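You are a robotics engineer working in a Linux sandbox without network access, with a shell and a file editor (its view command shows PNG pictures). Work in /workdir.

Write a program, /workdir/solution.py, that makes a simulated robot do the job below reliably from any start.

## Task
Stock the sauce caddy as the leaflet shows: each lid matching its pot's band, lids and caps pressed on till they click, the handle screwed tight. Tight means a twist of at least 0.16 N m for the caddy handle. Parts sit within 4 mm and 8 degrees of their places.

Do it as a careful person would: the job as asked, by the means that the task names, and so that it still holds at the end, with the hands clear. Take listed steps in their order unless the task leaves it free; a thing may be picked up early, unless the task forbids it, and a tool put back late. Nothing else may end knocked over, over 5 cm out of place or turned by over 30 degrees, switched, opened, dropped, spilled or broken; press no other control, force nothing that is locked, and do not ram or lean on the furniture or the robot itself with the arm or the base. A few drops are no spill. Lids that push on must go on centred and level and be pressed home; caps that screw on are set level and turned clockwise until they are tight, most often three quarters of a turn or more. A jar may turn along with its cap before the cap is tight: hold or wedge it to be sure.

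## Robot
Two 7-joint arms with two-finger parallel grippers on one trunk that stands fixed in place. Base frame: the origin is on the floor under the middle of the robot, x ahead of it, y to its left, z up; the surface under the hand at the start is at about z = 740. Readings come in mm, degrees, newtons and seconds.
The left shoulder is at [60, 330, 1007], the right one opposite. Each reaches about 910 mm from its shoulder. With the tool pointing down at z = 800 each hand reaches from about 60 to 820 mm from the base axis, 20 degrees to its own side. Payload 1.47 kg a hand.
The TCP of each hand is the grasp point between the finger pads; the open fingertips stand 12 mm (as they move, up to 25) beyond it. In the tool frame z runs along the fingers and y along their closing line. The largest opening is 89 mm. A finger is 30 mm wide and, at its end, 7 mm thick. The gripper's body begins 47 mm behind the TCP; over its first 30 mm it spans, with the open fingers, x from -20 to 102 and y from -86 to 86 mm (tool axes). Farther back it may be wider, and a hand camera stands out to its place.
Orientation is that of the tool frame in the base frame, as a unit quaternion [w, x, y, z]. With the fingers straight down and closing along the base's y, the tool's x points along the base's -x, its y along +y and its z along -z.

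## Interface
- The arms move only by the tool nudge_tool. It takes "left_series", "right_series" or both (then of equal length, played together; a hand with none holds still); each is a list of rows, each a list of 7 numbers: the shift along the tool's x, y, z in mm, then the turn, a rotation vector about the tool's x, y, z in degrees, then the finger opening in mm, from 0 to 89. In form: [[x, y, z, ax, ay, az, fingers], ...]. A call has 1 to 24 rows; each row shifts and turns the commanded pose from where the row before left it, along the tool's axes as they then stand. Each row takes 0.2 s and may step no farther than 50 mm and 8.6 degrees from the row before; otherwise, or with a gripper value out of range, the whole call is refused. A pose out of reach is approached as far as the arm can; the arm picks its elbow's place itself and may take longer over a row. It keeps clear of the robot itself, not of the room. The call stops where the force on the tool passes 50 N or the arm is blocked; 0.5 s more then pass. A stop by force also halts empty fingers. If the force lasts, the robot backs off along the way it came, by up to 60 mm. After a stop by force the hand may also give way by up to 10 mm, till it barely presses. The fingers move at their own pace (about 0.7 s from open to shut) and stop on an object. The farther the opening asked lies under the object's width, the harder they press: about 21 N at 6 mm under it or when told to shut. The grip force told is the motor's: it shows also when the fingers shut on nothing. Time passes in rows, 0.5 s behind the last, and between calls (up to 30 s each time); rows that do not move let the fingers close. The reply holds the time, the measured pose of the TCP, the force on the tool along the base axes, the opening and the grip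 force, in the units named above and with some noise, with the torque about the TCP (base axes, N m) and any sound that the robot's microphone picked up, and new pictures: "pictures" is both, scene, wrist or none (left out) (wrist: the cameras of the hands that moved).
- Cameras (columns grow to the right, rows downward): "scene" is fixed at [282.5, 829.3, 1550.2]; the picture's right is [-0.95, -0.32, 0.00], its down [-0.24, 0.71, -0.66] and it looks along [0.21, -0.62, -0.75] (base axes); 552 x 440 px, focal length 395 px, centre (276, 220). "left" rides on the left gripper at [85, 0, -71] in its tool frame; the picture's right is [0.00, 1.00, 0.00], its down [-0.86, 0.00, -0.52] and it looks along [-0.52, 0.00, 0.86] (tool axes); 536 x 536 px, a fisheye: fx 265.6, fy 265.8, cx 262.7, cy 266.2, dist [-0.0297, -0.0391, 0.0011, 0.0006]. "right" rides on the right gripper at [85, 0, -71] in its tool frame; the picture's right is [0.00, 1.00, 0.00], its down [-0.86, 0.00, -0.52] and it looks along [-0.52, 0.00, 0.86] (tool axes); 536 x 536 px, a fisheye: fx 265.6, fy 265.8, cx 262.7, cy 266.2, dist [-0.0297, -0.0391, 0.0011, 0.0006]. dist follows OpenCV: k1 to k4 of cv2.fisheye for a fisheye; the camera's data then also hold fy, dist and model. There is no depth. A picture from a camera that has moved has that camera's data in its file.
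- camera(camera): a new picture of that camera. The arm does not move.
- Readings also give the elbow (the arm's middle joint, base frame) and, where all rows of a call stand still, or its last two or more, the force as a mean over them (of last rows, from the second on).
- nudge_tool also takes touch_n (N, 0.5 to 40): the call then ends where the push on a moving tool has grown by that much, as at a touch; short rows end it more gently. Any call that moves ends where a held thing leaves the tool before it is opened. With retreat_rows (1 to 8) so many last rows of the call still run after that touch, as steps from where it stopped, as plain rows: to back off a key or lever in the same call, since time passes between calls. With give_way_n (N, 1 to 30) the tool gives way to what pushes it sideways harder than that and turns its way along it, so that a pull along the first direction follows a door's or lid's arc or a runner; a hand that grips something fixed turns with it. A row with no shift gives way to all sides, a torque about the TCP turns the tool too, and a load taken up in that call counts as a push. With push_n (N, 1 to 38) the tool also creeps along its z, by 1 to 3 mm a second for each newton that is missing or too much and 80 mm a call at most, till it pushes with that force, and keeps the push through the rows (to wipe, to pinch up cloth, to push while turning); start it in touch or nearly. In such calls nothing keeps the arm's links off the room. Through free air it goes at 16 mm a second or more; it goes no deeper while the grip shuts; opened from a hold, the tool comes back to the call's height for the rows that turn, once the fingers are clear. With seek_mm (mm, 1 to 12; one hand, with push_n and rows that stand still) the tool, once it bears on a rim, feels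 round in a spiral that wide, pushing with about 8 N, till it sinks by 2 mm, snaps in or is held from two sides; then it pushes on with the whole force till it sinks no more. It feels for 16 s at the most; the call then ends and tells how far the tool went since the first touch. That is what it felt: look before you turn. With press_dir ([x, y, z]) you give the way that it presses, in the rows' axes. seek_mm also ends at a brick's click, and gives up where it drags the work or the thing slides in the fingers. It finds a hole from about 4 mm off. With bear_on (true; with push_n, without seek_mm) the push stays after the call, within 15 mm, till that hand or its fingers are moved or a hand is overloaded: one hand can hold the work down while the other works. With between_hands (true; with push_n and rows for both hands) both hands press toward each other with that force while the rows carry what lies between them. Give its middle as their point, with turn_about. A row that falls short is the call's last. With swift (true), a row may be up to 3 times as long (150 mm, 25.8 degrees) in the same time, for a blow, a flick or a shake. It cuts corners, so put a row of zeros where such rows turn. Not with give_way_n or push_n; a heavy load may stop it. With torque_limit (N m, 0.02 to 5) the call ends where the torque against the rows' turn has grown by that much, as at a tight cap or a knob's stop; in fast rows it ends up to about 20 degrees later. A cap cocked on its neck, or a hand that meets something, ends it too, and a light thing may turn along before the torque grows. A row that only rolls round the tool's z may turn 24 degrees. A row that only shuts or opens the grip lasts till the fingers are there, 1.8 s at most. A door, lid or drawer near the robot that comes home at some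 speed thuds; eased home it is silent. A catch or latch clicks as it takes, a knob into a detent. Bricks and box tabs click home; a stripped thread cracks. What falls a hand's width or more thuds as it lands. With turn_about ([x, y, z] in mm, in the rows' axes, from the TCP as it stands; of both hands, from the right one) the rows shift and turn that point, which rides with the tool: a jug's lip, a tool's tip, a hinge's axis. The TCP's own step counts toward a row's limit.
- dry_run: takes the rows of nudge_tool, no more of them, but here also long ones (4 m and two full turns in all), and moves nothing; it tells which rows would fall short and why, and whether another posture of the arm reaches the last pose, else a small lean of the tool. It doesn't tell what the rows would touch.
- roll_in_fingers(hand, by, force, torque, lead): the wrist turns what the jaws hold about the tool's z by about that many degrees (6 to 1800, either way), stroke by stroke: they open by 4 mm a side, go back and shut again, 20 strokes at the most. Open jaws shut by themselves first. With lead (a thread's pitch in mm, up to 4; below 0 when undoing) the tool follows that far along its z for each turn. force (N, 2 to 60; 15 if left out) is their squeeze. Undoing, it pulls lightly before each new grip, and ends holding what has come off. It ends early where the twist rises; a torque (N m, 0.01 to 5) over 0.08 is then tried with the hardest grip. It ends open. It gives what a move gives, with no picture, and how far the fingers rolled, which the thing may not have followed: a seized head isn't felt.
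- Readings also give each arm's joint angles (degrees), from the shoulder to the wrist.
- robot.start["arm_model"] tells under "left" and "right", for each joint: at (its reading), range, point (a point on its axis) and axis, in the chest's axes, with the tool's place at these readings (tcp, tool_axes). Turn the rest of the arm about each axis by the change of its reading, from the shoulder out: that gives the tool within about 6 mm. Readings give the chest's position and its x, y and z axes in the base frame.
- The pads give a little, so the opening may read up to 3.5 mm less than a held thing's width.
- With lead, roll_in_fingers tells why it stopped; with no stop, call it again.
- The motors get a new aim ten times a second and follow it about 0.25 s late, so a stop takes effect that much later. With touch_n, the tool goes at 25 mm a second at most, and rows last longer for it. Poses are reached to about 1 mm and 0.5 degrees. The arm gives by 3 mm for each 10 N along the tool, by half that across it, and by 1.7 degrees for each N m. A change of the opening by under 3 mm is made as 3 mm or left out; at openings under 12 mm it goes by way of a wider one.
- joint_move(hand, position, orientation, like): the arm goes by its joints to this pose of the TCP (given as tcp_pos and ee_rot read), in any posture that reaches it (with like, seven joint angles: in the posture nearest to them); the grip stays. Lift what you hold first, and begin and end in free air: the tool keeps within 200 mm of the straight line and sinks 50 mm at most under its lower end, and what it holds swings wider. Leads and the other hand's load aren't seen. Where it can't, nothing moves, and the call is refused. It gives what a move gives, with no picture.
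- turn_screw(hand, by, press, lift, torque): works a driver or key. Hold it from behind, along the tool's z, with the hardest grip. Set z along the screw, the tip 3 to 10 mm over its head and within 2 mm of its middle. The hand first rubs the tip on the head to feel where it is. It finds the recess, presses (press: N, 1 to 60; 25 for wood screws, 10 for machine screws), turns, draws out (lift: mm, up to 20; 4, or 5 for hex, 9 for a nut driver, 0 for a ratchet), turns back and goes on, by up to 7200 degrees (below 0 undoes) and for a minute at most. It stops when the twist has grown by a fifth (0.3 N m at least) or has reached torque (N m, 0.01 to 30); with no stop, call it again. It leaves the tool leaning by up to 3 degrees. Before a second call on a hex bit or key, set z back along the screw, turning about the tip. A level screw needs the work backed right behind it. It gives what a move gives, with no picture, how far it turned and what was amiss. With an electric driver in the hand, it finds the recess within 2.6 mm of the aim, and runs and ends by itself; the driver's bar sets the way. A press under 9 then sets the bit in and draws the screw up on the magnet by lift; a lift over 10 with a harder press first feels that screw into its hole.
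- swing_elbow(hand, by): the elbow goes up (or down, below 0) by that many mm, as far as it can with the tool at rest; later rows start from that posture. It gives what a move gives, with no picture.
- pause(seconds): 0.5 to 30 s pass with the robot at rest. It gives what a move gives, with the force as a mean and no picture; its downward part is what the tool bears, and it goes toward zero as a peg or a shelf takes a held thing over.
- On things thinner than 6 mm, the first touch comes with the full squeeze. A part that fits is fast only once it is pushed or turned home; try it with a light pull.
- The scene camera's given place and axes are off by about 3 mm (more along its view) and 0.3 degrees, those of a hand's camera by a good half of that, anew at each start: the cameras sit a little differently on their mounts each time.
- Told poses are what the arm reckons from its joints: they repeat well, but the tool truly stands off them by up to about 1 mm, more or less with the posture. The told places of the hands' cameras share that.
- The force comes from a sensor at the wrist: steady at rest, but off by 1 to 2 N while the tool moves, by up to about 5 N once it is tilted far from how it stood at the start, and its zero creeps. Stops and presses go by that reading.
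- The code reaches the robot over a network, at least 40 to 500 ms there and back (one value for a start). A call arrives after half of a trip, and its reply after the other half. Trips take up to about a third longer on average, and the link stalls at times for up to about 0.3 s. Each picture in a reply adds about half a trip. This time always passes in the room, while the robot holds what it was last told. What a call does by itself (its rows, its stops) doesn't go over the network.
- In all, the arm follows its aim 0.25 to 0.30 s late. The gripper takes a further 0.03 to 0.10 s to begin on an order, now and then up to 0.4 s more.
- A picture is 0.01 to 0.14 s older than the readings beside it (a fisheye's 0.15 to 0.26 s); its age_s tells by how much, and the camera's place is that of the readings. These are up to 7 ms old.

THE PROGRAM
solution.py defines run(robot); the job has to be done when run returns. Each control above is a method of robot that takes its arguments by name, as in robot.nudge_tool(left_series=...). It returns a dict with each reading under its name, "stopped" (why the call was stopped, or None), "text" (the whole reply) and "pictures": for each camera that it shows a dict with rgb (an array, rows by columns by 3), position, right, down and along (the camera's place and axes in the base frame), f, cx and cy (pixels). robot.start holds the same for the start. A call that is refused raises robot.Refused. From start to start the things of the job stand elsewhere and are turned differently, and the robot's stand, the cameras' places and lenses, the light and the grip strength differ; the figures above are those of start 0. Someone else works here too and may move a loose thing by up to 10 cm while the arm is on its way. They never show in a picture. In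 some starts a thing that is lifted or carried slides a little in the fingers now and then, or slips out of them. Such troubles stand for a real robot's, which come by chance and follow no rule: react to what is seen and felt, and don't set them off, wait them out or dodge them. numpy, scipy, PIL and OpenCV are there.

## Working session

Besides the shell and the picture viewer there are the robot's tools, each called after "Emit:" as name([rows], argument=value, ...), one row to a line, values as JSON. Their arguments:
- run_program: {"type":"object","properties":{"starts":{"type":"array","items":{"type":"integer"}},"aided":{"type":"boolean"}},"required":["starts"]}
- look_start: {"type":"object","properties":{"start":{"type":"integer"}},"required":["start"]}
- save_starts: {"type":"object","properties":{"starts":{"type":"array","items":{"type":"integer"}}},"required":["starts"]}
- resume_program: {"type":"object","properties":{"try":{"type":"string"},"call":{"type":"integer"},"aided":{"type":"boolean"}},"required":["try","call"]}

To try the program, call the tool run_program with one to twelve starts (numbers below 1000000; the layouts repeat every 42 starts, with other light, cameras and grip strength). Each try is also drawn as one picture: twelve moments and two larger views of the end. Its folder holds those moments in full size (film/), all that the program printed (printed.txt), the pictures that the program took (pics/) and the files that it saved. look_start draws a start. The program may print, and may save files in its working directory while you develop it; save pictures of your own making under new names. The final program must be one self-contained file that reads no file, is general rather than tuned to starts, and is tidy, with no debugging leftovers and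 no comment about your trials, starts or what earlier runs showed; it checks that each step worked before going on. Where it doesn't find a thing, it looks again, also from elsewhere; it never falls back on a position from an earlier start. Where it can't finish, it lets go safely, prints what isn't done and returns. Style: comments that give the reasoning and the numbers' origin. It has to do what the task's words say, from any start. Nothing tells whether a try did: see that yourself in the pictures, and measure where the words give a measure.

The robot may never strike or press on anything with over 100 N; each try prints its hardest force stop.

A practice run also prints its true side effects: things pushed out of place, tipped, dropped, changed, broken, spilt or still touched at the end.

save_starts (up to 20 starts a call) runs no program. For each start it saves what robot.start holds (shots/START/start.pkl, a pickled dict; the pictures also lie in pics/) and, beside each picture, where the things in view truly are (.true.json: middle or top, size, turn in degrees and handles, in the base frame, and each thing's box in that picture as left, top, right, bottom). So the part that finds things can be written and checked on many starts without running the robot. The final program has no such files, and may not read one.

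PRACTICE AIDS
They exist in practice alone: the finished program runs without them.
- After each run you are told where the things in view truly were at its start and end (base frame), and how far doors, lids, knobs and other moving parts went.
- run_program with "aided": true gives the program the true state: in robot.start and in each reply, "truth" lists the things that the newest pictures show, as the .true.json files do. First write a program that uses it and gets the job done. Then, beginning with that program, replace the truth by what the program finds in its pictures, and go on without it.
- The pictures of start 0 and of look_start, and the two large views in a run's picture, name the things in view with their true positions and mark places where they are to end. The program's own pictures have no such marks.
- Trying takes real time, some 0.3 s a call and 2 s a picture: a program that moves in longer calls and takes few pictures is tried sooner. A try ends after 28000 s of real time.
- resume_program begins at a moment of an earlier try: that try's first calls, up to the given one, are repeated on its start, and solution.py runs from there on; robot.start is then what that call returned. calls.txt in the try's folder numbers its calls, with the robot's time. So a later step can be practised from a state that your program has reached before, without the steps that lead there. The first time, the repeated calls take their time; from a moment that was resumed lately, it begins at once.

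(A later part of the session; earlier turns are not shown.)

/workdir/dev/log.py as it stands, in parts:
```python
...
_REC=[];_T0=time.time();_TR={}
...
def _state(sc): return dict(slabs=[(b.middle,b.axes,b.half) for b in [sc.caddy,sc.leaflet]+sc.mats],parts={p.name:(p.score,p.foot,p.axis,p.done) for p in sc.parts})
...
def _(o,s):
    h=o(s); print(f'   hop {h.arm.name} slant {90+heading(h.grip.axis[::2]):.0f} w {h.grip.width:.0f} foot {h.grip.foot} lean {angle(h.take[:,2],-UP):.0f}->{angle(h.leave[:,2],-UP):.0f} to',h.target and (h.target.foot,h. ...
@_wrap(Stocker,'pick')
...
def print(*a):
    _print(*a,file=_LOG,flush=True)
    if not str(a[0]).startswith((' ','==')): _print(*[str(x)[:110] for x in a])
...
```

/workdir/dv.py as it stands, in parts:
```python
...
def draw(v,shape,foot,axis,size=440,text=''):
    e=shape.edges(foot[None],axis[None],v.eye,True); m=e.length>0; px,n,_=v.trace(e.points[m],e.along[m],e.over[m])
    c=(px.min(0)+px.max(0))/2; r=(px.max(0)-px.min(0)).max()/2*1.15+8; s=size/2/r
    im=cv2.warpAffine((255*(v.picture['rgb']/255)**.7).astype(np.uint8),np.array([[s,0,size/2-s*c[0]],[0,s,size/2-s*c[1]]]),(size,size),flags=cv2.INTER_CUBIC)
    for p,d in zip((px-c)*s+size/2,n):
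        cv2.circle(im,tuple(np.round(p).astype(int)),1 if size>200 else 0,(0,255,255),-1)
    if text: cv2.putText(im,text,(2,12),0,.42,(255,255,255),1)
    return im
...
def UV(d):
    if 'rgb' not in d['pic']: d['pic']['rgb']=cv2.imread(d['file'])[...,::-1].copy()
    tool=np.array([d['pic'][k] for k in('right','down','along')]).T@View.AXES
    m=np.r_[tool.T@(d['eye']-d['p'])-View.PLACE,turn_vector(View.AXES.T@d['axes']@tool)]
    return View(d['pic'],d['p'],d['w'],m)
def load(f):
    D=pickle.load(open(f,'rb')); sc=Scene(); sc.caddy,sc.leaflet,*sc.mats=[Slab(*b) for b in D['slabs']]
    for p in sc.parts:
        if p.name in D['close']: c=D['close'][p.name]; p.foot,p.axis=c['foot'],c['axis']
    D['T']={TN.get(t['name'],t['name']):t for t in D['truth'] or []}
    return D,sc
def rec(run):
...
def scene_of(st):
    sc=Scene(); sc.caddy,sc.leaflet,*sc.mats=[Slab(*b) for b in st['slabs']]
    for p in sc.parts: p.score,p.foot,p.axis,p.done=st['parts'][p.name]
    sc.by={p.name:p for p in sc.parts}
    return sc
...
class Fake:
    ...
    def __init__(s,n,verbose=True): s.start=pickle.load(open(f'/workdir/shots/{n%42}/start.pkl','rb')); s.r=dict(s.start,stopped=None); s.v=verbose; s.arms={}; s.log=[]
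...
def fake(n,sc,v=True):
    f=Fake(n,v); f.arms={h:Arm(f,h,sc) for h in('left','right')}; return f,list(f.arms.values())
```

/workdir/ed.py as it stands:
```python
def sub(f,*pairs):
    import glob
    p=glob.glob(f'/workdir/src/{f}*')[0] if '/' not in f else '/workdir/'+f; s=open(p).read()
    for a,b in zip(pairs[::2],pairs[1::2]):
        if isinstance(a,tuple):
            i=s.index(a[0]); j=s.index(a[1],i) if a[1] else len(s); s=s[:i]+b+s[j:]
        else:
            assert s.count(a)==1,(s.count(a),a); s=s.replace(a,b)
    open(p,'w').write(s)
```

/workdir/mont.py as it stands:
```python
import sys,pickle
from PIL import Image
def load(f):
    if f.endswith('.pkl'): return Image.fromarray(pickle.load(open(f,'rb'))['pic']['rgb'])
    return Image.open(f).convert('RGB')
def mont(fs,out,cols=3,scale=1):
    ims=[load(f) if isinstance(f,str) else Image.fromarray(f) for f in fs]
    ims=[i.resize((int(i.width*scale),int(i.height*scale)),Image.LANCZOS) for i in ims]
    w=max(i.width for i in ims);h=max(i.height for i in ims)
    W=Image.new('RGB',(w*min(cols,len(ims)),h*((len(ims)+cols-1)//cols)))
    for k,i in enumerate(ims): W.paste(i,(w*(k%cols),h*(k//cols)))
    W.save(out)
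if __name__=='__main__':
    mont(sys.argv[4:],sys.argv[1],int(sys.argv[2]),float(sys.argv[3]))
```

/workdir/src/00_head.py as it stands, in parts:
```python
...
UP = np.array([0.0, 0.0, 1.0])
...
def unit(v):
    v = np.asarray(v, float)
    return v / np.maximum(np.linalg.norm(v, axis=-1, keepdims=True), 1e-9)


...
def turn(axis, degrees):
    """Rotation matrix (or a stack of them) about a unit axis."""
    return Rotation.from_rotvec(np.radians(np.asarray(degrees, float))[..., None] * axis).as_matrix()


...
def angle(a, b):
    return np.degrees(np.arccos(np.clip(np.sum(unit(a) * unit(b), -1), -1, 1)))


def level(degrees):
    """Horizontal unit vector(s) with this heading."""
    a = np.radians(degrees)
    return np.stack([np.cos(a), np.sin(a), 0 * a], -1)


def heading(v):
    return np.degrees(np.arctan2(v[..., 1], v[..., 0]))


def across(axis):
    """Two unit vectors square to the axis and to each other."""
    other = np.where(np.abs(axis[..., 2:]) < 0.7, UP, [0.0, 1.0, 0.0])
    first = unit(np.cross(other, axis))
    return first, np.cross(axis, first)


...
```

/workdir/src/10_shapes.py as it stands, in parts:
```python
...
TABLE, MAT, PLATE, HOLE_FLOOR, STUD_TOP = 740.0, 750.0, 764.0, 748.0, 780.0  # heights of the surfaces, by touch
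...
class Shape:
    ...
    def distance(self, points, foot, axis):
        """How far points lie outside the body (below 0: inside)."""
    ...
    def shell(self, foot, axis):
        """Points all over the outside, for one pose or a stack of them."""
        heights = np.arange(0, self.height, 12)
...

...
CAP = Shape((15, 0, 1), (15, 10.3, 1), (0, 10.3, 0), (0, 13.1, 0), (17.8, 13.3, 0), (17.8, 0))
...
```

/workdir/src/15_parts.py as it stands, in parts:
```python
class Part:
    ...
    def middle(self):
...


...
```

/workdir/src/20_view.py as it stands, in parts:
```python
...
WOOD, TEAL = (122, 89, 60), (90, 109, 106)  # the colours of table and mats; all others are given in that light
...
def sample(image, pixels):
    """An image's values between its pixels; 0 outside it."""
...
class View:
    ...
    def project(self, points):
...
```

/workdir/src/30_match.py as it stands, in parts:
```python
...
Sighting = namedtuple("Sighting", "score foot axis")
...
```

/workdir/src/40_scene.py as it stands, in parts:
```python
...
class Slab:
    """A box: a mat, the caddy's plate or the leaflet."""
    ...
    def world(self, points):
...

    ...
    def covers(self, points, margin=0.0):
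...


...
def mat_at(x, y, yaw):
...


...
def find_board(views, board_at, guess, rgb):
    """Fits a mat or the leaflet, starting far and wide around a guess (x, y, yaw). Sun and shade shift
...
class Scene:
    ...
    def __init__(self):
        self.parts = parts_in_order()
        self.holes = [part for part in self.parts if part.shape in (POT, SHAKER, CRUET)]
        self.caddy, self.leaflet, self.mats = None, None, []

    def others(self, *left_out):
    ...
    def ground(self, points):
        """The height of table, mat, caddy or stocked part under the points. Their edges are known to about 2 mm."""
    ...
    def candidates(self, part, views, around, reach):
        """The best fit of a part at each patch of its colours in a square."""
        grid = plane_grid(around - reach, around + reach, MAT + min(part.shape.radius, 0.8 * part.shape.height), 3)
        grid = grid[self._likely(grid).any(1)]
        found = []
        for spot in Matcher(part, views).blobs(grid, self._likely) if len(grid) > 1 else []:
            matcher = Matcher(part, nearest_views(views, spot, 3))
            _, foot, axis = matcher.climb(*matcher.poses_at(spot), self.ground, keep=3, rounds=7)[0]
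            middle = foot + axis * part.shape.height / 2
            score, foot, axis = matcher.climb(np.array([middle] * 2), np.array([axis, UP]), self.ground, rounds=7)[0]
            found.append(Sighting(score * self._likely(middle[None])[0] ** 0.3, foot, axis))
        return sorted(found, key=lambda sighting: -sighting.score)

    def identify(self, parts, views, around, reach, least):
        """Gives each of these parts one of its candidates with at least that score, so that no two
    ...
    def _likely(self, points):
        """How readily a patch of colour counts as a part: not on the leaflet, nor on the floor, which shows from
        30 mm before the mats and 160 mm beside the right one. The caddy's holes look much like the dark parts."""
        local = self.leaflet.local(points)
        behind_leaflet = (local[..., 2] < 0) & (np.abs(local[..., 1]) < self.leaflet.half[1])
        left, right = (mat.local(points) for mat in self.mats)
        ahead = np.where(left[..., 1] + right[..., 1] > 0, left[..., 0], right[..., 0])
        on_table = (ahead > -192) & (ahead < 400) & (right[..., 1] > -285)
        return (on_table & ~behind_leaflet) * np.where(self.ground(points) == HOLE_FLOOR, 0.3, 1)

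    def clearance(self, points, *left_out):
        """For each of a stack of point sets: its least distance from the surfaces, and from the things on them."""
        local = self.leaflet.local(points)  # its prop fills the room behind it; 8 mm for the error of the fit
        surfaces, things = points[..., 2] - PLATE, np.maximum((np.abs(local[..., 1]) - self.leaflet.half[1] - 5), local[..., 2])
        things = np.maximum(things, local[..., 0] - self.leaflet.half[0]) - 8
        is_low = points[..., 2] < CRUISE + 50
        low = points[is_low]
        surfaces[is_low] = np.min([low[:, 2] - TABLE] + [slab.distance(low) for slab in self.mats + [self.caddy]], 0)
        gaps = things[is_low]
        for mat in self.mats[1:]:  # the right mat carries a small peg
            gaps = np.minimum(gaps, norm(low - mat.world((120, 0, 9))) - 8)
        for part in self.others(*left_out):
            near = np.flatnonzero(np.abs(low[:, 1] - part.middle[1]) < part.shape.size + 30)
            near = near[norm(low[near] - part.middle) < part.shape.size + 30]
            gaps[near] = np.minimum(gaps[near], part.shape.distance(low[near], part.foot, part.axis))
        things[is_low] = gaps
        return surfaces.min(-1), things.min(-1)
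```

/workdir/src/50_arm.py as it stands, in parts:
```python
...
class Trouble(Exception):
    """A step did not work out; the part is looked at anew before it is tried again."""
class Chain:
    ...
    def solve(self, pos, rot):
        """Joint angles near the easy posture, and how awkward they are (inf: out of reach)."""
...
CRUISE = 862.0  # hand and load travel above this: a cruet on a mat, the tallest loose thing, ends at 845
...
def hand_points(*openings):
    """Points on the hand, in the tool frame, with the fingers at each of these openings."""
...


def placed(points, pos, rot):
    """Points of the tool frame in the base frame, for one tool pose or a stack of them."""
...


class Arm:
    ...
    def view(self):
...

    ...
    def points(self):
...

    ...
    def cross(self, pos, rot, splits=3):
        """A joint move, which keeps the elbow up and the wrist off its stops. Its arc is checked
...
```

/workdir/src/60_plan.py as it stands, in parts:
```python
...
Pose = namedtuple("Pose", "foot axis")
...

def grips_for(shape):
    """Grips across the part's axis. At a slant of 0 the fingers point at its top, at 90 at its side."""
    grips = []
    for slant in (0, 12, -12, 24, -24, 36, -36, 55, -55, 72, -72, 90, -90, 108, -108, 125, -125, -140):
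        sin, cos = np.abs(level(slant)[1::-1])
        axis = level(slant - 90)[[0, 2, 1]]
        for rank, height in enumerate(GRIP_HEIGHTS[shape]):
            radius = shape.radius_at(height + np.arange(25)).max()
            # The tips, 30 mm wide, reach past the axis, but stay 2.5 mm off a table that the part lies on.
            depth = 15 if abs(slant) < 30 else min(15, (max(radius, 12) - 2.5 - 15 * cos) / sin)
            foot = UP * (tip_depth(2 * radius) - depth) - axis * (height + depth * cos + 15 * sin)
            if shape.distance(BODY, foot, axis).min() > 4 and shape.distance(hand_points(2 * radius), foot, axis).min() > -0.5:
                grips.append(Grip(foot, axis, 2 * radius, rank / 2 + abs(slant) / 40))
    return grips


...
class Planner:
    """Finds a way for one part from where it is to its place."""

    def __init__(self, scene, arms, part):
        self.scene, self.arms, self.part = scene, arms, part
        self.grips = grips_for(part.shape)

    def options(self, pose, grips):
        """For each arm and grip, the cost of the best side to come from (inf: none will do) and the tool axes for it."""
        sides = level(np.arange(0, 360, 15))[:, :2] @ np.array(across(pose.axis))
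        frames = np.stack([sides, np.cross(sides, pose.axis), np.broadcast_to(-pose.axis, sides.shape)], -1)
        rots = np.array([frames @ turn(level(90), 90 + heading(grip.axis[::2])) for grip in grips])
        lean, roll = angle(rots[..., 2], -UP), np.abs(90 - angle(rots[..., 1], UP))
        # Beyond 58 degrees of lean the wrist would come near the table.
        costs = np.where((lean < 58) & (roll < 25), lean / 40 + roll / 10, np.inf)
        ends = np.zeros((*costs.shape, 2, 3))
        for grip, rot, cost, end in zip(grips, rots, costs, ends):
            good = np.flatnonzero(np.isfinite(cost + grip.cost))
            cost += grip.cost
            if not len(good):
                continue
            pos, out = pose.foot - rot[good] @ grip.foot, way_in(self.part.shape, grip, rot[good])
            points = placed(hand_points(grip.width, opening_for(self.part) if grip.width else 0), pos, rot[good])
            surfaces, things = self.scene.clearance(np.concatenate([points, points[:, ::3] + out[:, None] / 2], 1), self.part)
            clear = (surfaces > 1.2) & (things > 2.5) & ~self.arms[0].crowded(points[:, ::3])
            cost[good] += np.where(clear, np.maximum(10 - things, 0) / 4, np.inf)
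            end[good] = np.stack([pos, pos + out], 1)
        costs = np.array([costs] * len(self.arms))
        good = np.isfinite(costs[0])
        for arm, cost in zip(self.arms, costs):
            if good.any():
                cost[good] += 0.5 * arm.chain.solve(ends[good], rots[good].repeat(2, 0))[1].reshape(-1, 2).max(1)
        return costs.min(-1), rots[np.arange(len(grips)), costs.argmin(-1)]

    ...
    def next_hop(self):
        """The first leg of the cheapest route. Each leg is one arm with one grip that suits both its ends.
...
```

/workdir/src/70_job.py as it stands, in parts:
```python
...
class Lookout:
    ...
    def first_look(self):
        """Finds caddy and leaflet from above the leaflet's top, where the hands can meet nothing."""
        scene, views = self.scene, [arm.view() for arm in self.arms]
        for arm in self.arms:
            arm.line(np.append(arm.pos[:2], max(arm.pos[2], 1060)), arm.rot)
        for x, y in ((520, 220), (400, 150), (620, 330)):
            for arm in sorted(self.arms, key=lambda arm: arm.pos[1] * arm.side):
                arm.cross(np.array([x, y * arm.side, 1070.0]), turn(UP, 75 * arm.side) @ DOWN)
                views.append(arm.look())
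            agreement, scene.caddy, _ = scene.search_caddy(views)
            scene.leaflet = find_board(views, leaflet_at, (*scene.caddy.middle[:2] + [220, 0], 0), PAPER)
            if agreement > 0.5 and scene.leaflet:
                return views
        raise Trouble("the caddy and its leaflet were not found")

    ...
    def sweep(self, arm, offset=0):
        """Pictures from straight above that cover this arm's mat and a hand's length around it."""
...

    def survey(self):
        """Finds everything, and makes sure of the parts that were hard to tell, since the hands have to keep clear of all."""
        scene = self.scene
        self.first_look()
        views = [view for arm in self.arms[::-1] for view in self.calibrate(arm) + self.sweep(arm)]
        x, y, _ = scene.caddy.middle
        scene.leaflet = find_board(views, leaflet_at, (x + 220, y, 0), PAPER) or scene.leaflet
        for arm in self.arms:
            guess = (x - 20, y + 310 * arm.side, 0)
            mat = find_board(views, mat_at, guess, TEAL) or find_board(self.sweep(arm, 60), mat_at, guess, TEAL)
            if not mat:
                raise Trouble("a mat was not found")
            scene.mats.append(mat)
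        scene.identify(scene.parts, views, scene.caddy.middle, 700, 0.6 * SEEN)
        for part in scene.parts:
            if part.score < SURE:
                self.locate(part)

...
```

View /workdir/v/a.png

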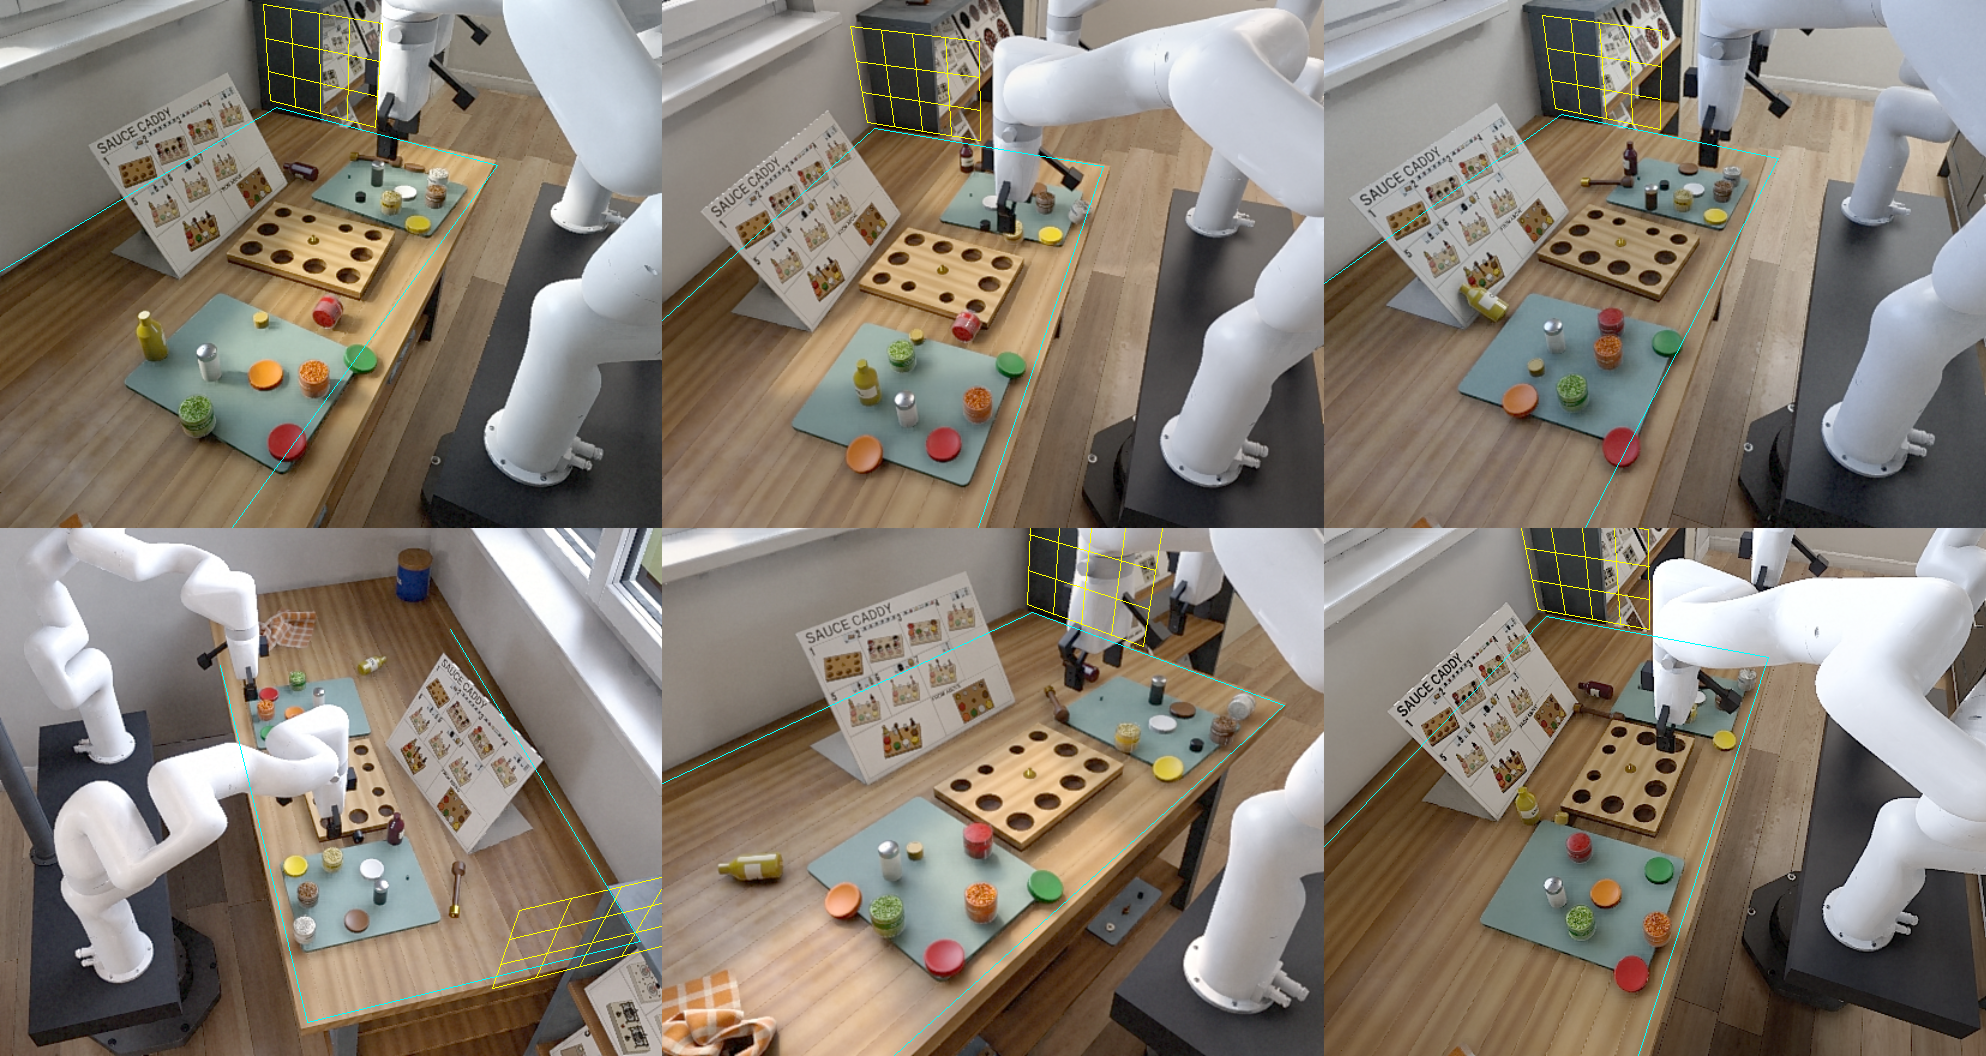

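```bash
cd /workdir
python3 - <<'E'
from ed import sub
sub('40',
'''        self.caddy, self.leaflet, self.mats = None, None, []
''','''        self.caddy, self.leaflet, self.table, self.shelf, self.mats = None, None, None, None, []

    def set_mats(self, left, right):
        """The mats lie along the table's edge, 40 mm from it. The table ends 160 mm beside the right
        one, where a shelf stands by the wall. Parts are sought as far back as the arms reach."""
        frame = mat_at(*right.middle[:2], heading(left.middle - right.middle) - 90)
        self.mats = [left, right]
        self.table = Slab(frame.world((95, 360, 0)), frame.axes, (295, 645, 0))
        self.shelf = Slab(frame.world((480, -590, 0)), frame.axes, (200, 300, 360))
''',
'''            found.append(Sighting(score * self._likely(middle[None])[0] ** 0.3, foot, axis))
''','''            shown = sum(sample(view.free, view.project(part.shape.shell(foot, axis))).mean() for view in matcher.views)
            found.append(Sighting(score * min(1, 0.4 + 0.3 * shown) * self._likely(middle[None])[0] ** 0.3, foot, axis))
''',
('''        """How readily a patch''','''    def clearance'''),
'''        """How readily a patch of colour counts as a part: not on the leaflet, nor on the floor.
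        The caddy's holes look much like the dark parts."""
        local = self.leaflet.local(points)
        behind_leaflet = (local[..., 2] < 0) & (np.abs(local[..., 1]) < self.leaflet.half[1])
        return (self.table.covers(points) & ~behind_leaflet) * np.where(self.ground(points) == HOLE_FLOOR, 0.3, 1)

''',
'''        is_low = points[..., 2] < CRUISE + 50
''','''        if self.shelf:
            things = np.minimum(things, self.shelf.distance(points))
        is_low = points[..., 2] < CRUISE + 50
''')
sub('70',
('''        for arm in self.arms:
            guess =''','''        scene.identify(scene.parts'''),
'''        mats = []
        for arm in self.arms:
            guess = (x - 20, y + 310 * arm.side, 0)
            mats.append(find_board(views, mat_at, guess, TEAL) or find_board(self.sweep(arm, 60), mat_at, guess, TEAL))
        if not all(mats):
            raise Trouble("a mat was not found")
        scene.set_mats(*mats)
''')
sub('./dv.py',"for b in D['slabs']]\n","for b in D['slabs']]; sc.set_mats(*sc.mats)\n","for b in st['slabs']]\n","for b in st['slabs']]; sc.set_mats(*sc.mats)\n")
sub('dev/log.py',"    h=o(s); print(f'   hop","    h=o(s)\n    if not h: _REC.append(('nohop',s.part.name,0,_state(s.scene))); print(f'   NOHOP[{len(_REC)-1}]'); return h\n    print(f'   hop")
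E
sed -n '486,520p' runs/021_start50/log.txt | cut -c1-200
cat > t20.py <<'E'
from dv import *
R,P=rec('021_start50')
r=[r for r in R if r[0]=='refit' and r[1]=='handle'][-1]
sc=scene_of(r[3]); p=sc.by['handle']; p.foot,p.axis=r[4]
print(sc.leaflet.local(np.array([p.foot,p.foot+138*p.axis])))
mont([draw(UV(P[i]),p.shape,p.foot,p.axis,400) for i in r[2]],'v/a.png',3)
E
python3 t20.py
```

```text
== handle call 767 t 1393 cpu 174
      STOP # 768 stopped (right hand): the force on the tool passed its limit at 64 N (the readings are from after the stop); the commanded pose is now the measured one
handle: stopped (right hand): the force on the tool passed its limit at 64 N (the readings are from after the stop); the commanded pose is now the measured one
== handle call 771 t 1396 cpu 174
      STOP # 772 stopped (right hand): the force on the tool passed its limit at 63 N (the readings are from after the stop); the commanded pose is now the measured one
handle: stopped (right hand): the force on the tool passed its limit at 63 N (the readings are from after the stop); the commanded pose is now the measured one
== handle call 775 t 1398 cpu 174
      STOP # 776 stopped (right hand): the force on the tool passed its limit at 74 N (the readings are from after the stop); the commanded pose is now the measured one
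handle: stopped (right hand): the force on the tool passed its limit at 74 N (the readings are from after the stop); the commanded pose is now the measured one
== handle call 779 t 1402 cpu 174
   refit[188] handle True 0.40->0.43 foot [722.7 -94.2 751.5] tilt 83 moved 1.3
   hop left slant -55 w 14 foot [55.6  0.  62.9] lean 28->55 to (array([388.6, 410.3, 750. ]), array([0., 0., 1.]))
        polish n1 0.45 d [ 0.8 -0.3  0. ] a 0.0
   glance[190] True [ 0.8 -0.3  0. ] 
       touch_n  tcp [662.3 -45.5 781.3] foot None F [-0.5  0.1 -0.7] T [ -5. -11.   4.] w 42.9
   picked [54.9 -0.  63.6] -54.6 w 14.1
      heard thud # 797
      STOP # 797 stopped (left hand): the held thing left the tool; the commanded pose is now the measured one
handle: stopped (left hand): the held thing left the tool; the commanded pose is now the measured one
== handle call 800 t 1434 cpu 179
   refit[192] handle True 0.43->0.38 foot [749.1 -75.  751.2] tilt 87 moved 71.1
END 807 1455.335918188095 188.543297466
[[-150.67 -266.37    4.79]
 [-156.67 -130.81   29.95]]
```

View /workdir/v/a.png

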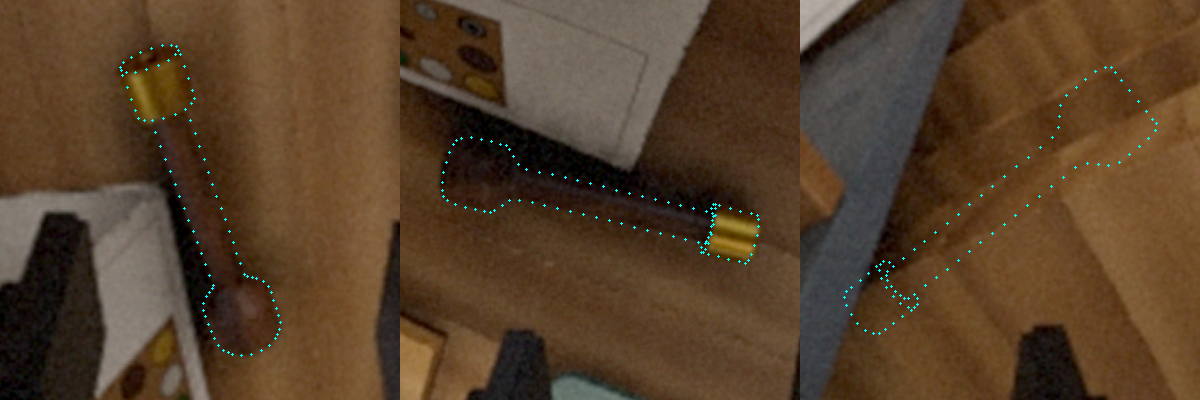

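```bash
cd /workdir && for f in runs/0{19,20,21}*/log.txt; do echo $f; awk '/^==/{n=$2" "$3} /   hop /{h=$0} /STOP.*left the tool|slipped/{print n, h}' $f | cut -c1-120; done; grep -h -A12 "^== handle" runs/021*/log.txt | grep "hop " | cut -c1-90
cat > t20.py <<'E'
from dv import *
R,P=rec('021_start50')
r=[r for r in R if r[0]=='refit' and r[1]=='handle'][-1]
sc=scene_of(r[3]); p=sc.by['handle']; p.foot,p.axis=r[4]
f,arms=fake(50,sc); pl=Planner(sc,arms,p)
c,rots=pl.options(Pose(p.foot,p.axis),pl.grips)
for g in pl.grips:
    s=90+heading(g.axis[::2])
    if abs(s)<50: continue
    side=across(p.axis)[1]*np.sign(s)
    for side in (side,-side):
        rot=np.stack([side,np.cross(side,p.axis),-p.axis],-1)@turn(level(90),s)
        if rot[2,2]>0: continue
        pos=p.foot-rot@g.foot
        print(round(s),g.width,[np.round(sc.clearance(placed(hand_points(g.width,o),pos,rot)[None],p),1).ravel() for o in (43,g.width+10)],[a.chain.solve(pos,rot)[1] for a in arms])
E
python3 t20.py
```

```text
runs/019*/log.txt
runs/020*/log.txt
runs/021_start42/log.txt
handle call    hop right slant -72 w 14 foot [67.4  0.  41.8] lean 16->18 to (array([ 607.4, -228.1,  765.4]), array([-0
runs/021_start44/log.txt
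runs/021_start47/log.txt
runs/021_start50/log.txt
tomato pot    hop left slant 0 w 49 foot [-0.   0.  43.9] lean 0->0 to None
handle call    hop left slant -55 w 14 foot [55.6  0.  62.9] lean 28->55 to (array([388.6, 410.3, 750. ]), array([0., 0.
   hop right slant -72 w 14 foot [67.4  0.  41.8] lean 16->18 to (array([ 607.4, -228.1,  
   hop right slant -72 w 14 foot [67.4  0.  41.8] lean 16->18 to (array([ 607.4, -228.1,  
   hop left slant -36 w 31 foot [ 70.5   0.  120.4] lean 52->36 to (array([437.3, 440. , 7
   hop right slant 72 w 22 foot [-15.1   0.   24.8] lean 20->18 to (array([ 607.2, -278.6,
   hop left slant -36 w 31 foot [ 70.5   0.  120.4] lean 52->36 to (array([498. , 310.9, 7
   hop right slant -55 w 31 foot [102.6   0.   91.3] lean 28->55 to (array([ 407.8, -330.5
   hop right slant 0 w 31 foot [ -0.    0.  134.7] lean 0->0 to None
   hop left slant -55 w 14 foot [55.6  0.  62.9] lean 28->55 to (array([388.6, 410.3, 750.
55 30.8 [array([  5.9, -11.7]), array([  5.9, -10.9])] [array([0.17]), array([inf])]
55 14.0 [array([  6.2, -19.8]), array([  6.2, -12.5])] [array([0.16]), array([inf])]
-55 30.8 [array([  5.9, -11.7]), array([  5.9, -10.9])] [array([0.16]), array([inf])]
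-55 14.0 [array([  6.2, -19.8]), array([  6.2, -12.5])] [array([0.13]), array([inf])]
-55 22.4 [array([  3.1, -21.8]), array([  3.1, -19.9])] [array([1.07]), array([inf])]
72 30.8 [array([  6.1, -10.1]), array([ 6.1, -9.3])] [array([0.11]), array([inf])]
72 14.0 [array([  6.4, -18.2]), array([  6.4, -10.9])] [array([1.46]), array([inf])]
72 22.4 [array([  3.3, -11.7]), array([  3.3, -11.7])] [array([inf]), array([inf])]
-72 30.8 [array([  6.1, -10.1]), array([ 6.1, -9.3])] [array([0.03]), array([inf])]
-72 14.0 [array([  6.4, -18.2]), array([  6.4, -10.9])] [array([1.35]), array([inf])]
-72 22.4 [array([  3.3, -11.7]), array([  3.3, -11.7])] [array([inf]), array([inf])]
90 30.8 [array([  4.5, -17. ]), array([  4.5, -16.1])] [array([inf]), array([inf])]
90 14.0 [array([  4.8, -21.4]), array([  4.8, -15.6])] [array([inf]), array([inf])]
90 22.4 [array([1.7, 5.4]), array([1.7, 5.4])] [array([inf]), array([inf])]
-90 30.8 [array([  4.5, -17. ]), array([  4.5, -16.1])] [array([inf]), array([inf])]
-90 14.0 [array([  4.8, -21.4]), array([  4.8, -15.6])] [array([inf]), array([inf])]
-90 22.4 [array([1.7, 5.4]), array([1.7, 5.4])] [array([inf]), array([inf])]
108 30.8 [array([  4.8, -20.7]), array([  4.8, -19.9])] [array([inf]), array([inf])]
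108 14.0 [array([  5. , -18.9]), array([  5. , -13.9])] [array([inf]), array([inf])]
108 22.4 [array([ 1.9, 14.6]), array([ 1.9, 15.2])] [array([inf]), array([inf])]
252 30.8 [array([  4.8, -20.7]), array([  4.8, -19.9])] [array([inf]), array([inf])]
252 14.0 [array([  5. , -18.9]), array([  5. , -13.9])] [array([inf]), array([inf])]
252 22.4 [array([ 1.9, 14.6]), array([ 1.9, 15.2])] [array([inf]), array([inf])]
125 30.8 [array([  4.9, -27. ]), array([  4.9, -26.2])] [array([inf]), array([inf])]
125 14.0 [array([  4.9, -15.5]), array([  4.9, -10.5])] [array([inf]), array([inf])]
125 22.4 [array([ 1.8, 21.2]), array([ 1.8, 21.5])] [array([inf]), array([inf])]
235 14.0 [array([  4.9, -15.5]), array([  4.9, -10.5])] [array([inf]), array([inf])]
235 22.4 [array([ 1.8, 21.2]), array([ 1.8, 21.5])] [array([inf]), array([inf])]
220 14.0 [array([-18.9, -12.4]), array([-18.9,  -7.3])] [array([inf]), array([inf])]
220 22.4 [array([-22. ,  32.8]), array([-22.,  33.])] [array([inf]), array([inf])]awk: fatal: cannot open file `runs/019*/log.txt' for reading: No such file or directory
awk: fatal: cannot open file `runs/020*/log.txt' for reading: No such file or directory
```

```bash
cd /workdir && python3 - <<'E'
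from ed import sub
sub('60',
'''def grips_for(shape):
    """Grips across the part's axis. At a slant of 0 the fingers point at its top, at 90 at its side."""
''','''def grips_for(shape, bite=15):
    """Grips across the part's axis. At a slant of 0 the fingers point at its top, at 90 at its side."""
''',
'''            # The tips, 30 mm wide, reach past the axis, but stay 2.5 mm off a table that the part lies on.
            depth = 15 if abs(slant) < 30 else min(15, (max(radius, 12) - 2.5 - 15 * cos) / sin)
''','''            # The tips, 30 mm wide, reach past the axis, but stay 2.5 mm off a table that the part lies on.
            depth = 15 if abs(slant) < 30 else min(15, (min(max(radius, 12) - 2.5, bite) - 15 * cos) / sin)
''',
'def grips_for(shape, bite=15)','def grips_for(shape, bite)',
'''    def __init__(self, scene, arms, part):
        self.scene, self.arms, self.part = scene, arms, part
        self.grips = grips_for(part.shape)
''','''    def __init__(self, scene, arms, part, cramped=False):
        """Where room is short, a shallow bite lets the hand roll about a lying part, and it may come closer to things."""
        self.scene, self.arms, self.part = scene, arms, part
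        self.grips = grips_for(part.shape, 4.5 if cramped else 25)
        self.margin = -2 if cramped else 2.5
''','(things > 2.5)','(things > self.margin)')
E
cat > t20.py <<'E'
from dv import *
from multiprocessing import Pool
R,P=rec('021_start50')
r=[r for r in R if r[0]=='refit' and r[1]=='handle'][-1]
def go(k):
    sc=scene_of(r[3]); p=sc.by['handle']; p.foot,p.axis=r[4]
    if k:
        y,s=k; L=sc.leaflet; n=unit(L.axes[:,2]*[1,1,0]); p.axis=unit(s*L.axes[:,1]+.035*n+.035*UP); p.foot=L.world((-155,y,0))*[1,1,0]+n*12+UP*751.2-69*p.axis*[1,1,0]
    f,arms=fake(50,sc); out=[]
    for c in(0,1):
        h=Planner(sc,arms,p,c).next_hop(); out.append(h and (h.arm.name,round(90+heading(h.grip.axis[::2])),float(h.grip.width),round(angle(h.take[:,1],UP))))
    return k,out
print(os.cpu_count())
for x in Pool(4).map(go,[None,(-150,1),(-150,-1),(0,1),(150,1),(150,-1)]): print(x)
E
time python3 t20.py
```

```text
2
(None, [None, ('left', -36, 30.8, 105)])
((-150, 1), [None, None])
((-150, -1), [None, None])
((0, 1), [None, None])
((150, 1), [None, None])
((150, -1), [None, None])
real	1m2.186s
user	1m52.186s
sys	0m3.499s
```

```bash
cd /workdir && for f in runs/021*/log.txt; do awk '/^==/{printf " | %s",substr($2,1,3)} /^        caddy/{c=$2;p=""} /polish/{p=$3} /   aim/{printf " %s%s",c,(p?"/"p:"")}' $f | sed 's/0\././g'; echo; done; grep -A22 "^== oil cap" runs/021_start42/log.txt | head -32 | cut -c1-210
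```

```text
 | car .95 .93 | cel .97 .95 | oni .96 .96 | gar .91 .93 | tom .94 .88 | wal .94 .94 | car .84/.50 .88/.48 | cel .90/.38 .94/.30 | oni .94/.36 .93/.28 | gar .90/.42 .93/.38 | tom .86/.41 .87/.41 | wal .90/.37 .85/.35 | sal .93 .92 | pep .95 .93 | oil .88 .84 | vin .93 .82 | oil .73/.40 .80/.39 | oil .75/.39 .81/.39 | vin .00/.29 .00/.27 | han | han .92 .92
 | car .95 .93 | cel .95 .92 | oni .93 .93 | gar .94 .94 | tom .93 .88 | wal .85 .88 | car .87/.51 .90/.49 | cel .91/.32 .94/.27 | oni .94/.30 .95/.23 | gar .76/.40 .79/.38 | tom .91/.42 .84/.41 | wal .68/.21 .69/.19 | sal .94 .94 | pep .82 .75 | oil .91 .92 | vin .91 .89 | oil .75/.35 .86/.34 | vin .69/.23 .80/.21 | han .92 .92
 | car .92 .94 | cel .97 .96 | oni .95 .96 | gar .92 .93 | tom .93 .83 | wal .95 .94 | car .90/.49 .94/.48 | cel .94/.41 .96/.33 | oni .90/.36 .94/.31 | gar .92/.45 .95/.41 | tom .92/.39 .95/.38 | wal .88/.34 .90/.34 | sal .96 .93 | pep .95 .95 | oil .93 .91 | vin .94 .92 | oil .75/.36 .83/.36 | vin .73/.23 .82/.22 | han .92 .93
 | car .95 .92 | cel .93 .95 | oni .93 .85 | gar .93 .93 | tom | tom .88 .91 | wal .92 .91 | car .89/.49 .88/.48 | cel .85/.45 .86/.39 | oni .94/.38 .95/.33 | gar .90/.41 .93/.36 | tom .90/.40 .93/.41 | wal .91/.21 .92/.21 | sal .94 .94 | pep .92 .92 | oil .92 .94 | vin .94 .90 | vin .93 .89 | oil .67/.39 .80/.38 | vin | vin | vin | vin | vin | han | han | han | han | han
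== oil cap call 571 t 1127 cpu 112
   refit[150] oil cap True 0.49->0.50 foot [671.1 308.1 745.7] tilt 26 moved 0.3
   hop left slant -24 w 27 foot [ 9.3  0.  30.8] lean 2->24 to None
        polish n1 0.38 d [-0.4 -0.4  0. ] a 0.0
   glance[152] True [-0.4 -0.4  0. ] 
       touch_n  tcp [671.9 297.6 776.1] foot None F [ 0.4 -0.1  0.8] T [0. 7. 2.] w 38.4
   picked [ 9.4 -0.  30.9] -24.0 w 26.7
        polish n1 0.35 d [-0.1 -0.1  0.1] a 0.3
        polish n1 0.40 d [ 0.3 -1.6  0.8] a 1.7
   grip[153] d [-0.   0.1 -0.1] da [ 0.2 -0.2 -0.1] 
        caddy 0.73 [580.1 130. ] -89.41 
        polish n1 0.40 d [ 1.2 -0.3  0. ] a 0.0
   aim[154] [654.3 241.6 831.5] d [3.1 0.6 0. ]  err [ 0.3  0.6 -0. ] ttilt 0
        polish n1 0.36 d [-0.1 -0.1  0. ] a 0.2
        polish n1 0.40 d [ 1.5 -1.5  1.2] a 2.0
   grip[155] d [ 0.   0.2 -0. ] da [-0.  -0.2  0. ] 
        caddy 0.80 [580.1 129.9] -89.41 
        polish n2 0.39 d [0.1 0.  0. ] a 0.0
   aim[156] [654.4 241.5 831.5] d [ 0.1 -0.1  0. ]  err [ 0.4  0.5 -0. ] ttilt 0
       touch_n stop tcp [657.2 238.3 875.3] foot [655.3 241.7 843.4] F [ 0.5 -0.4  2. ] T [-1.  3.  3.] w 26.7
       touch_n stop tcp [657.7 238.1 875.3] foot [655.9 241.6 843.4] F [ 0.2 -0.1  1.7] T [0. 4. 3.] w 26.7
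       push_n,seek_mm,press_dir  tcp [658.  235.8 875.7] foot [656.  239.3 843.8] F [0.1 1.1 6. ] T [8. 8. 2.] w 26.7
       ['the left tool went since the first touch: [0.4, -2.5, 0.5]']
--
== oil cap call 604 t 1226 cpu 114
   refit[159] oil cap True 0.50->0.48 foot [669.6 307.5 745.5] tilt 25 moved 1.3
   hop left slant -24 w 27 foot [ 9.3  0.  30.8] lean 1->24 to None
        polish n1 0.38 d [-0.6 -0.6  0. ] a 0.0
   glance[161] True [-0.6 -0.6  0. ] 
       touch_n  tcp [670.6 297.  775.9] foot None F [ 0.3 -0.2  0.5] T [3. 5. 2.] w 38.8
   picked [ 9.2 -0.  30.9] -23.9 w 26.7
        polish n1 0.38 d [-0.1 -0.2 -0.1] a 0.2
```

```bash
cd /workdir && grep -A60 "^== oil cap call 604" runs/021_start42/log.txt | sed -n '9,52p' | grep -v polish | cut -c1-170; cat > t20.py <<'E'
from dv import *
R,P=rec('021_start42')
ims=[]
for i in (155,164):
    r=R[i]; v=UV(P[r[2][0]]); g=r[4]
    ims.append(draw(v,CAP,v.tcp+v.tool@g[0],v.tool@g[1],400,str(i)+r[0]))
r=R[150]; ims+=[draw(UV(P[i]),CAP,*r[4],400) for i in r[2]]
r=[r for r in R if r[0]=='aim' and r[1]=='vinegar cap'][-1]; ims.append(cv2.resize((255*(UV(P[r[2][-1]]).picture['rgb']/255)**.7).astype(np.uint8),(400,400)))
mont(ims,'v/a.png',3)
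E
python3 t20.py
```

```text
   grip[162] d [0.1 0.1 0. ] da [ 0.1 -0.2 -0.1] 
        caddy 0.75 [580.2 129.8] -89.41 
   aim[163] [654.3 241.  831.5] d [-0.1 -0.5  0. ]  err [ 0.3  0.  -0. ] ttilt 0
   grip[164] d [ 0.1  0.  -0. ] da [-0.  -0.1  0. ] 
        caddy 0.81 [580.2 129.8] -89.41 
   aim[165] [654.2 240.9 831.5] d [-0.1 -0.2  0. ]  err [ 0.2 -0.1 -0. ] ttilt 0
       touch_n stop tcp [656.  238.1 865.5] foot [654.2 241.4 833.5] F [0.  0.1 1. ] T [3. 6. 5.] w 26.7
   glance[166] True [-0.4  0.5  0. ] 
       touch_n stop tcp [654.4 241.3 875.6] foot None F [0.1 0.  1.4] T [2. 8. 2.] w 0.0
         tcp [654.9 241.2 875.5] foot None F [-0.7  0.2  5. ] T [ 2. 13.  3.] w 0.0
         tcp [654.7 241.3 875.4] foot None F [-1.3  0.1  8.6] T [ 4. 15.  1.] w 0.0
         tcp [654.9 241.4 875.3] foot None F [-2.9  0.4 12.8] T [ 4. 22.  2.] w 0.0
         tcp [654.7 241.2 875. ] foot None F [-3.6  1.  16.4] T [ 5. 23.  2.] w 0.0
      heard snap # 635
         tcp [654.1 241.5 874.2] foot None F [-3.5  1.  18.7] T [ 7. 32.  1.] w 0.0
== vinegar cap call 636 t 1289 cpu 117
   refit[168] vinegar cap True 0.47->0.49 foot [ 592.9 -119.6  750. ] tilt 0 moved 0.6
   hop left slant 0 w 27 foot [-0.   0.  27.9] lean 0->0 to None
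   glance[170] True [ 0.2 -0.3 -0. ] 
       touch_n  tcp [ 593.2 -119.6  777.6] foot None F [ 0.5 -0.4  0.5] T [6. 8. 2.] w 38.8
   picked [-0.   0.  27.9] 0.3 w 26.7
   grip[171] d [ 0.1 -0.  -0.1] da [ 0.3 -0.1  0. ] 
        caddy 0.00 [580.2 129.8] -89.41 
   aim[172] [653.   18.9 831.5] d [-2.2 -0.3  0. ]  err [ 0.  -0.1  0. ] ttilt 0
   grip[173] d [ 0.1  0.  -0.1] da [ 0.1 -0.   0. ] 
        caddy 0.00 [580.2 129.8] -89.41 
   aim[174] [652.8  18.8 831.5] d [-0.2 -0.   0. ]  err [-0.2 -0.2  0. ] ttilt 0
       touch_n stop tcp [653.   18.4 860.5] foot [653.4  18.2 832.8] F [ 0.1 -0.1  1.3] T [5. 9. 2.] w 26.7
   glance[175] True [-0.2 -0.   0. ] 
       touch_n stop tcp [651.8  19.  875.6] foot None F [ 0.6 -0.3  1.3] T [4. 7. 2.] w 0.0
```

View /workdir/v/a.png

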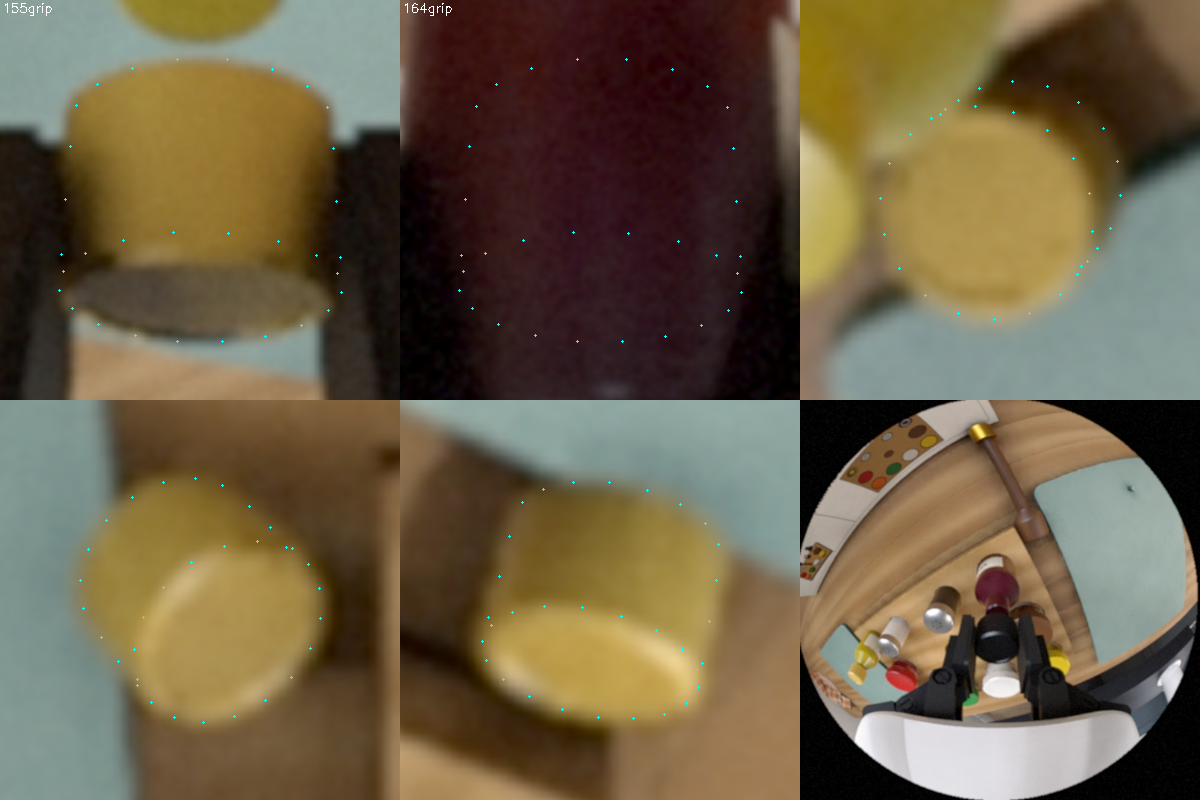

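```bash
cd /workdir && cat > st.py <<'E'
# insertion statistics from logs
import re,sys,glob,numpy as np
num=lambda s:np.array(s.split(),float)
for f in sorted(glob.glob(f'runs/{sys.argv[1]}*/log.txt')):
    out=''
    for l in open(f):
        if l.startswith('=='): w=l.split(); out+=' |'+w[1][:3]+w[2][0]
        if m:=re.match(r'   aim\[\d+\] \[(.*?)\]',l): aim=num(m[1])
        if '   hop' in l: aim=None
        if (m:=re.search(r'(touch_n|seek).*foot \[(.*?)\]',l)) and aim is not None:
            d=num(m[2])-aim; out+=f' {"S" if m[1]=="seek" else ""}{np.hypot(*d[:2]):.1f},{d[2]:.0f}'
    print(f.split('/')[1],out)
E
python3 st.py 021
```

```text
021_start42  |carp 0.2,1 |celp 0.5,1 |onip 0.2,1 |garp 0.6,1 |tomp 0.8,1 |walp 0.8,13 1.0,0 |carl 0.9,1 |cell 0.9,1 |onil 0.9,2 |garl 1.1,1 |toml 0.4,1 |wall 0.9,1 |sals 0.5,1 |peps 1.0,1 |oilc 0.4,12 1.0,0 |vinc 0.1,2 |oilc 0.9,12 1.5,12 S2.7,12 67.4,-85 |oilc 0.5,2 |vinc 0.8,1 |hanc |hanc 1.6,2
021_start44  |carp 0.6,1 |celp 0.4,1 |onip 0.2,0 |garp 0.4,1 |tomp 0.1,0 |walp 0.4,0 |carl 1.1,1 |cell 0.4,1 |onil 1.2,2 |garl 0.9,1 |toml 1.2,1 |wall 0.5,4 1.0,3 |sals 0.5,0 |peps 0.6,0 |oilc 0.4,-0 |vinc 0.4,12 0.8,-1 |oilc 0.6,0 |vinc 0.2,1 |hanc 1.4,1
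021_start47  |carp 0.4,0 |celp 0.9,1 |onip 0.3,1 |garp 0.8,0 |tomp 0.9,1 |walp 0.8,0 |carl 0.2,1 |cell 0.1,1 |onil 0.2,1 |garl 0.3,1 |toml 0.9,0 |wall 0.4,1 |sals 0.9,0 |peps 0.4,0 |oilc 0.8,0 |vinc 0.5,-0 |oilc 0.4,1 |vinc 0.6,1 |hanc 0.8,1
021_start50  |carp 0.8,0 |celp 0.1,0 |onip 0.1,1 |garp 0.7,1 |tomp |tomp 1.1,1 |walp 0.5,1 |carl 0.6,1 |cell 0.9,1 |onil 0.8,1 |garl 0.9,1 |toml 0.8,1 |wall 1.3,1 |sals 0.3,0 |peps 0.6,-0 |oilc 0.5,3 |vinc 1.0,15 1.1,15 S3.4,14 266.7,21 |vinc 2.5,12 2.3,-0 |oilc 1.4,1 |vinc |vinc |vinc |vinc |vinc |hanc |hanc |hanc |hanc |hanc
```

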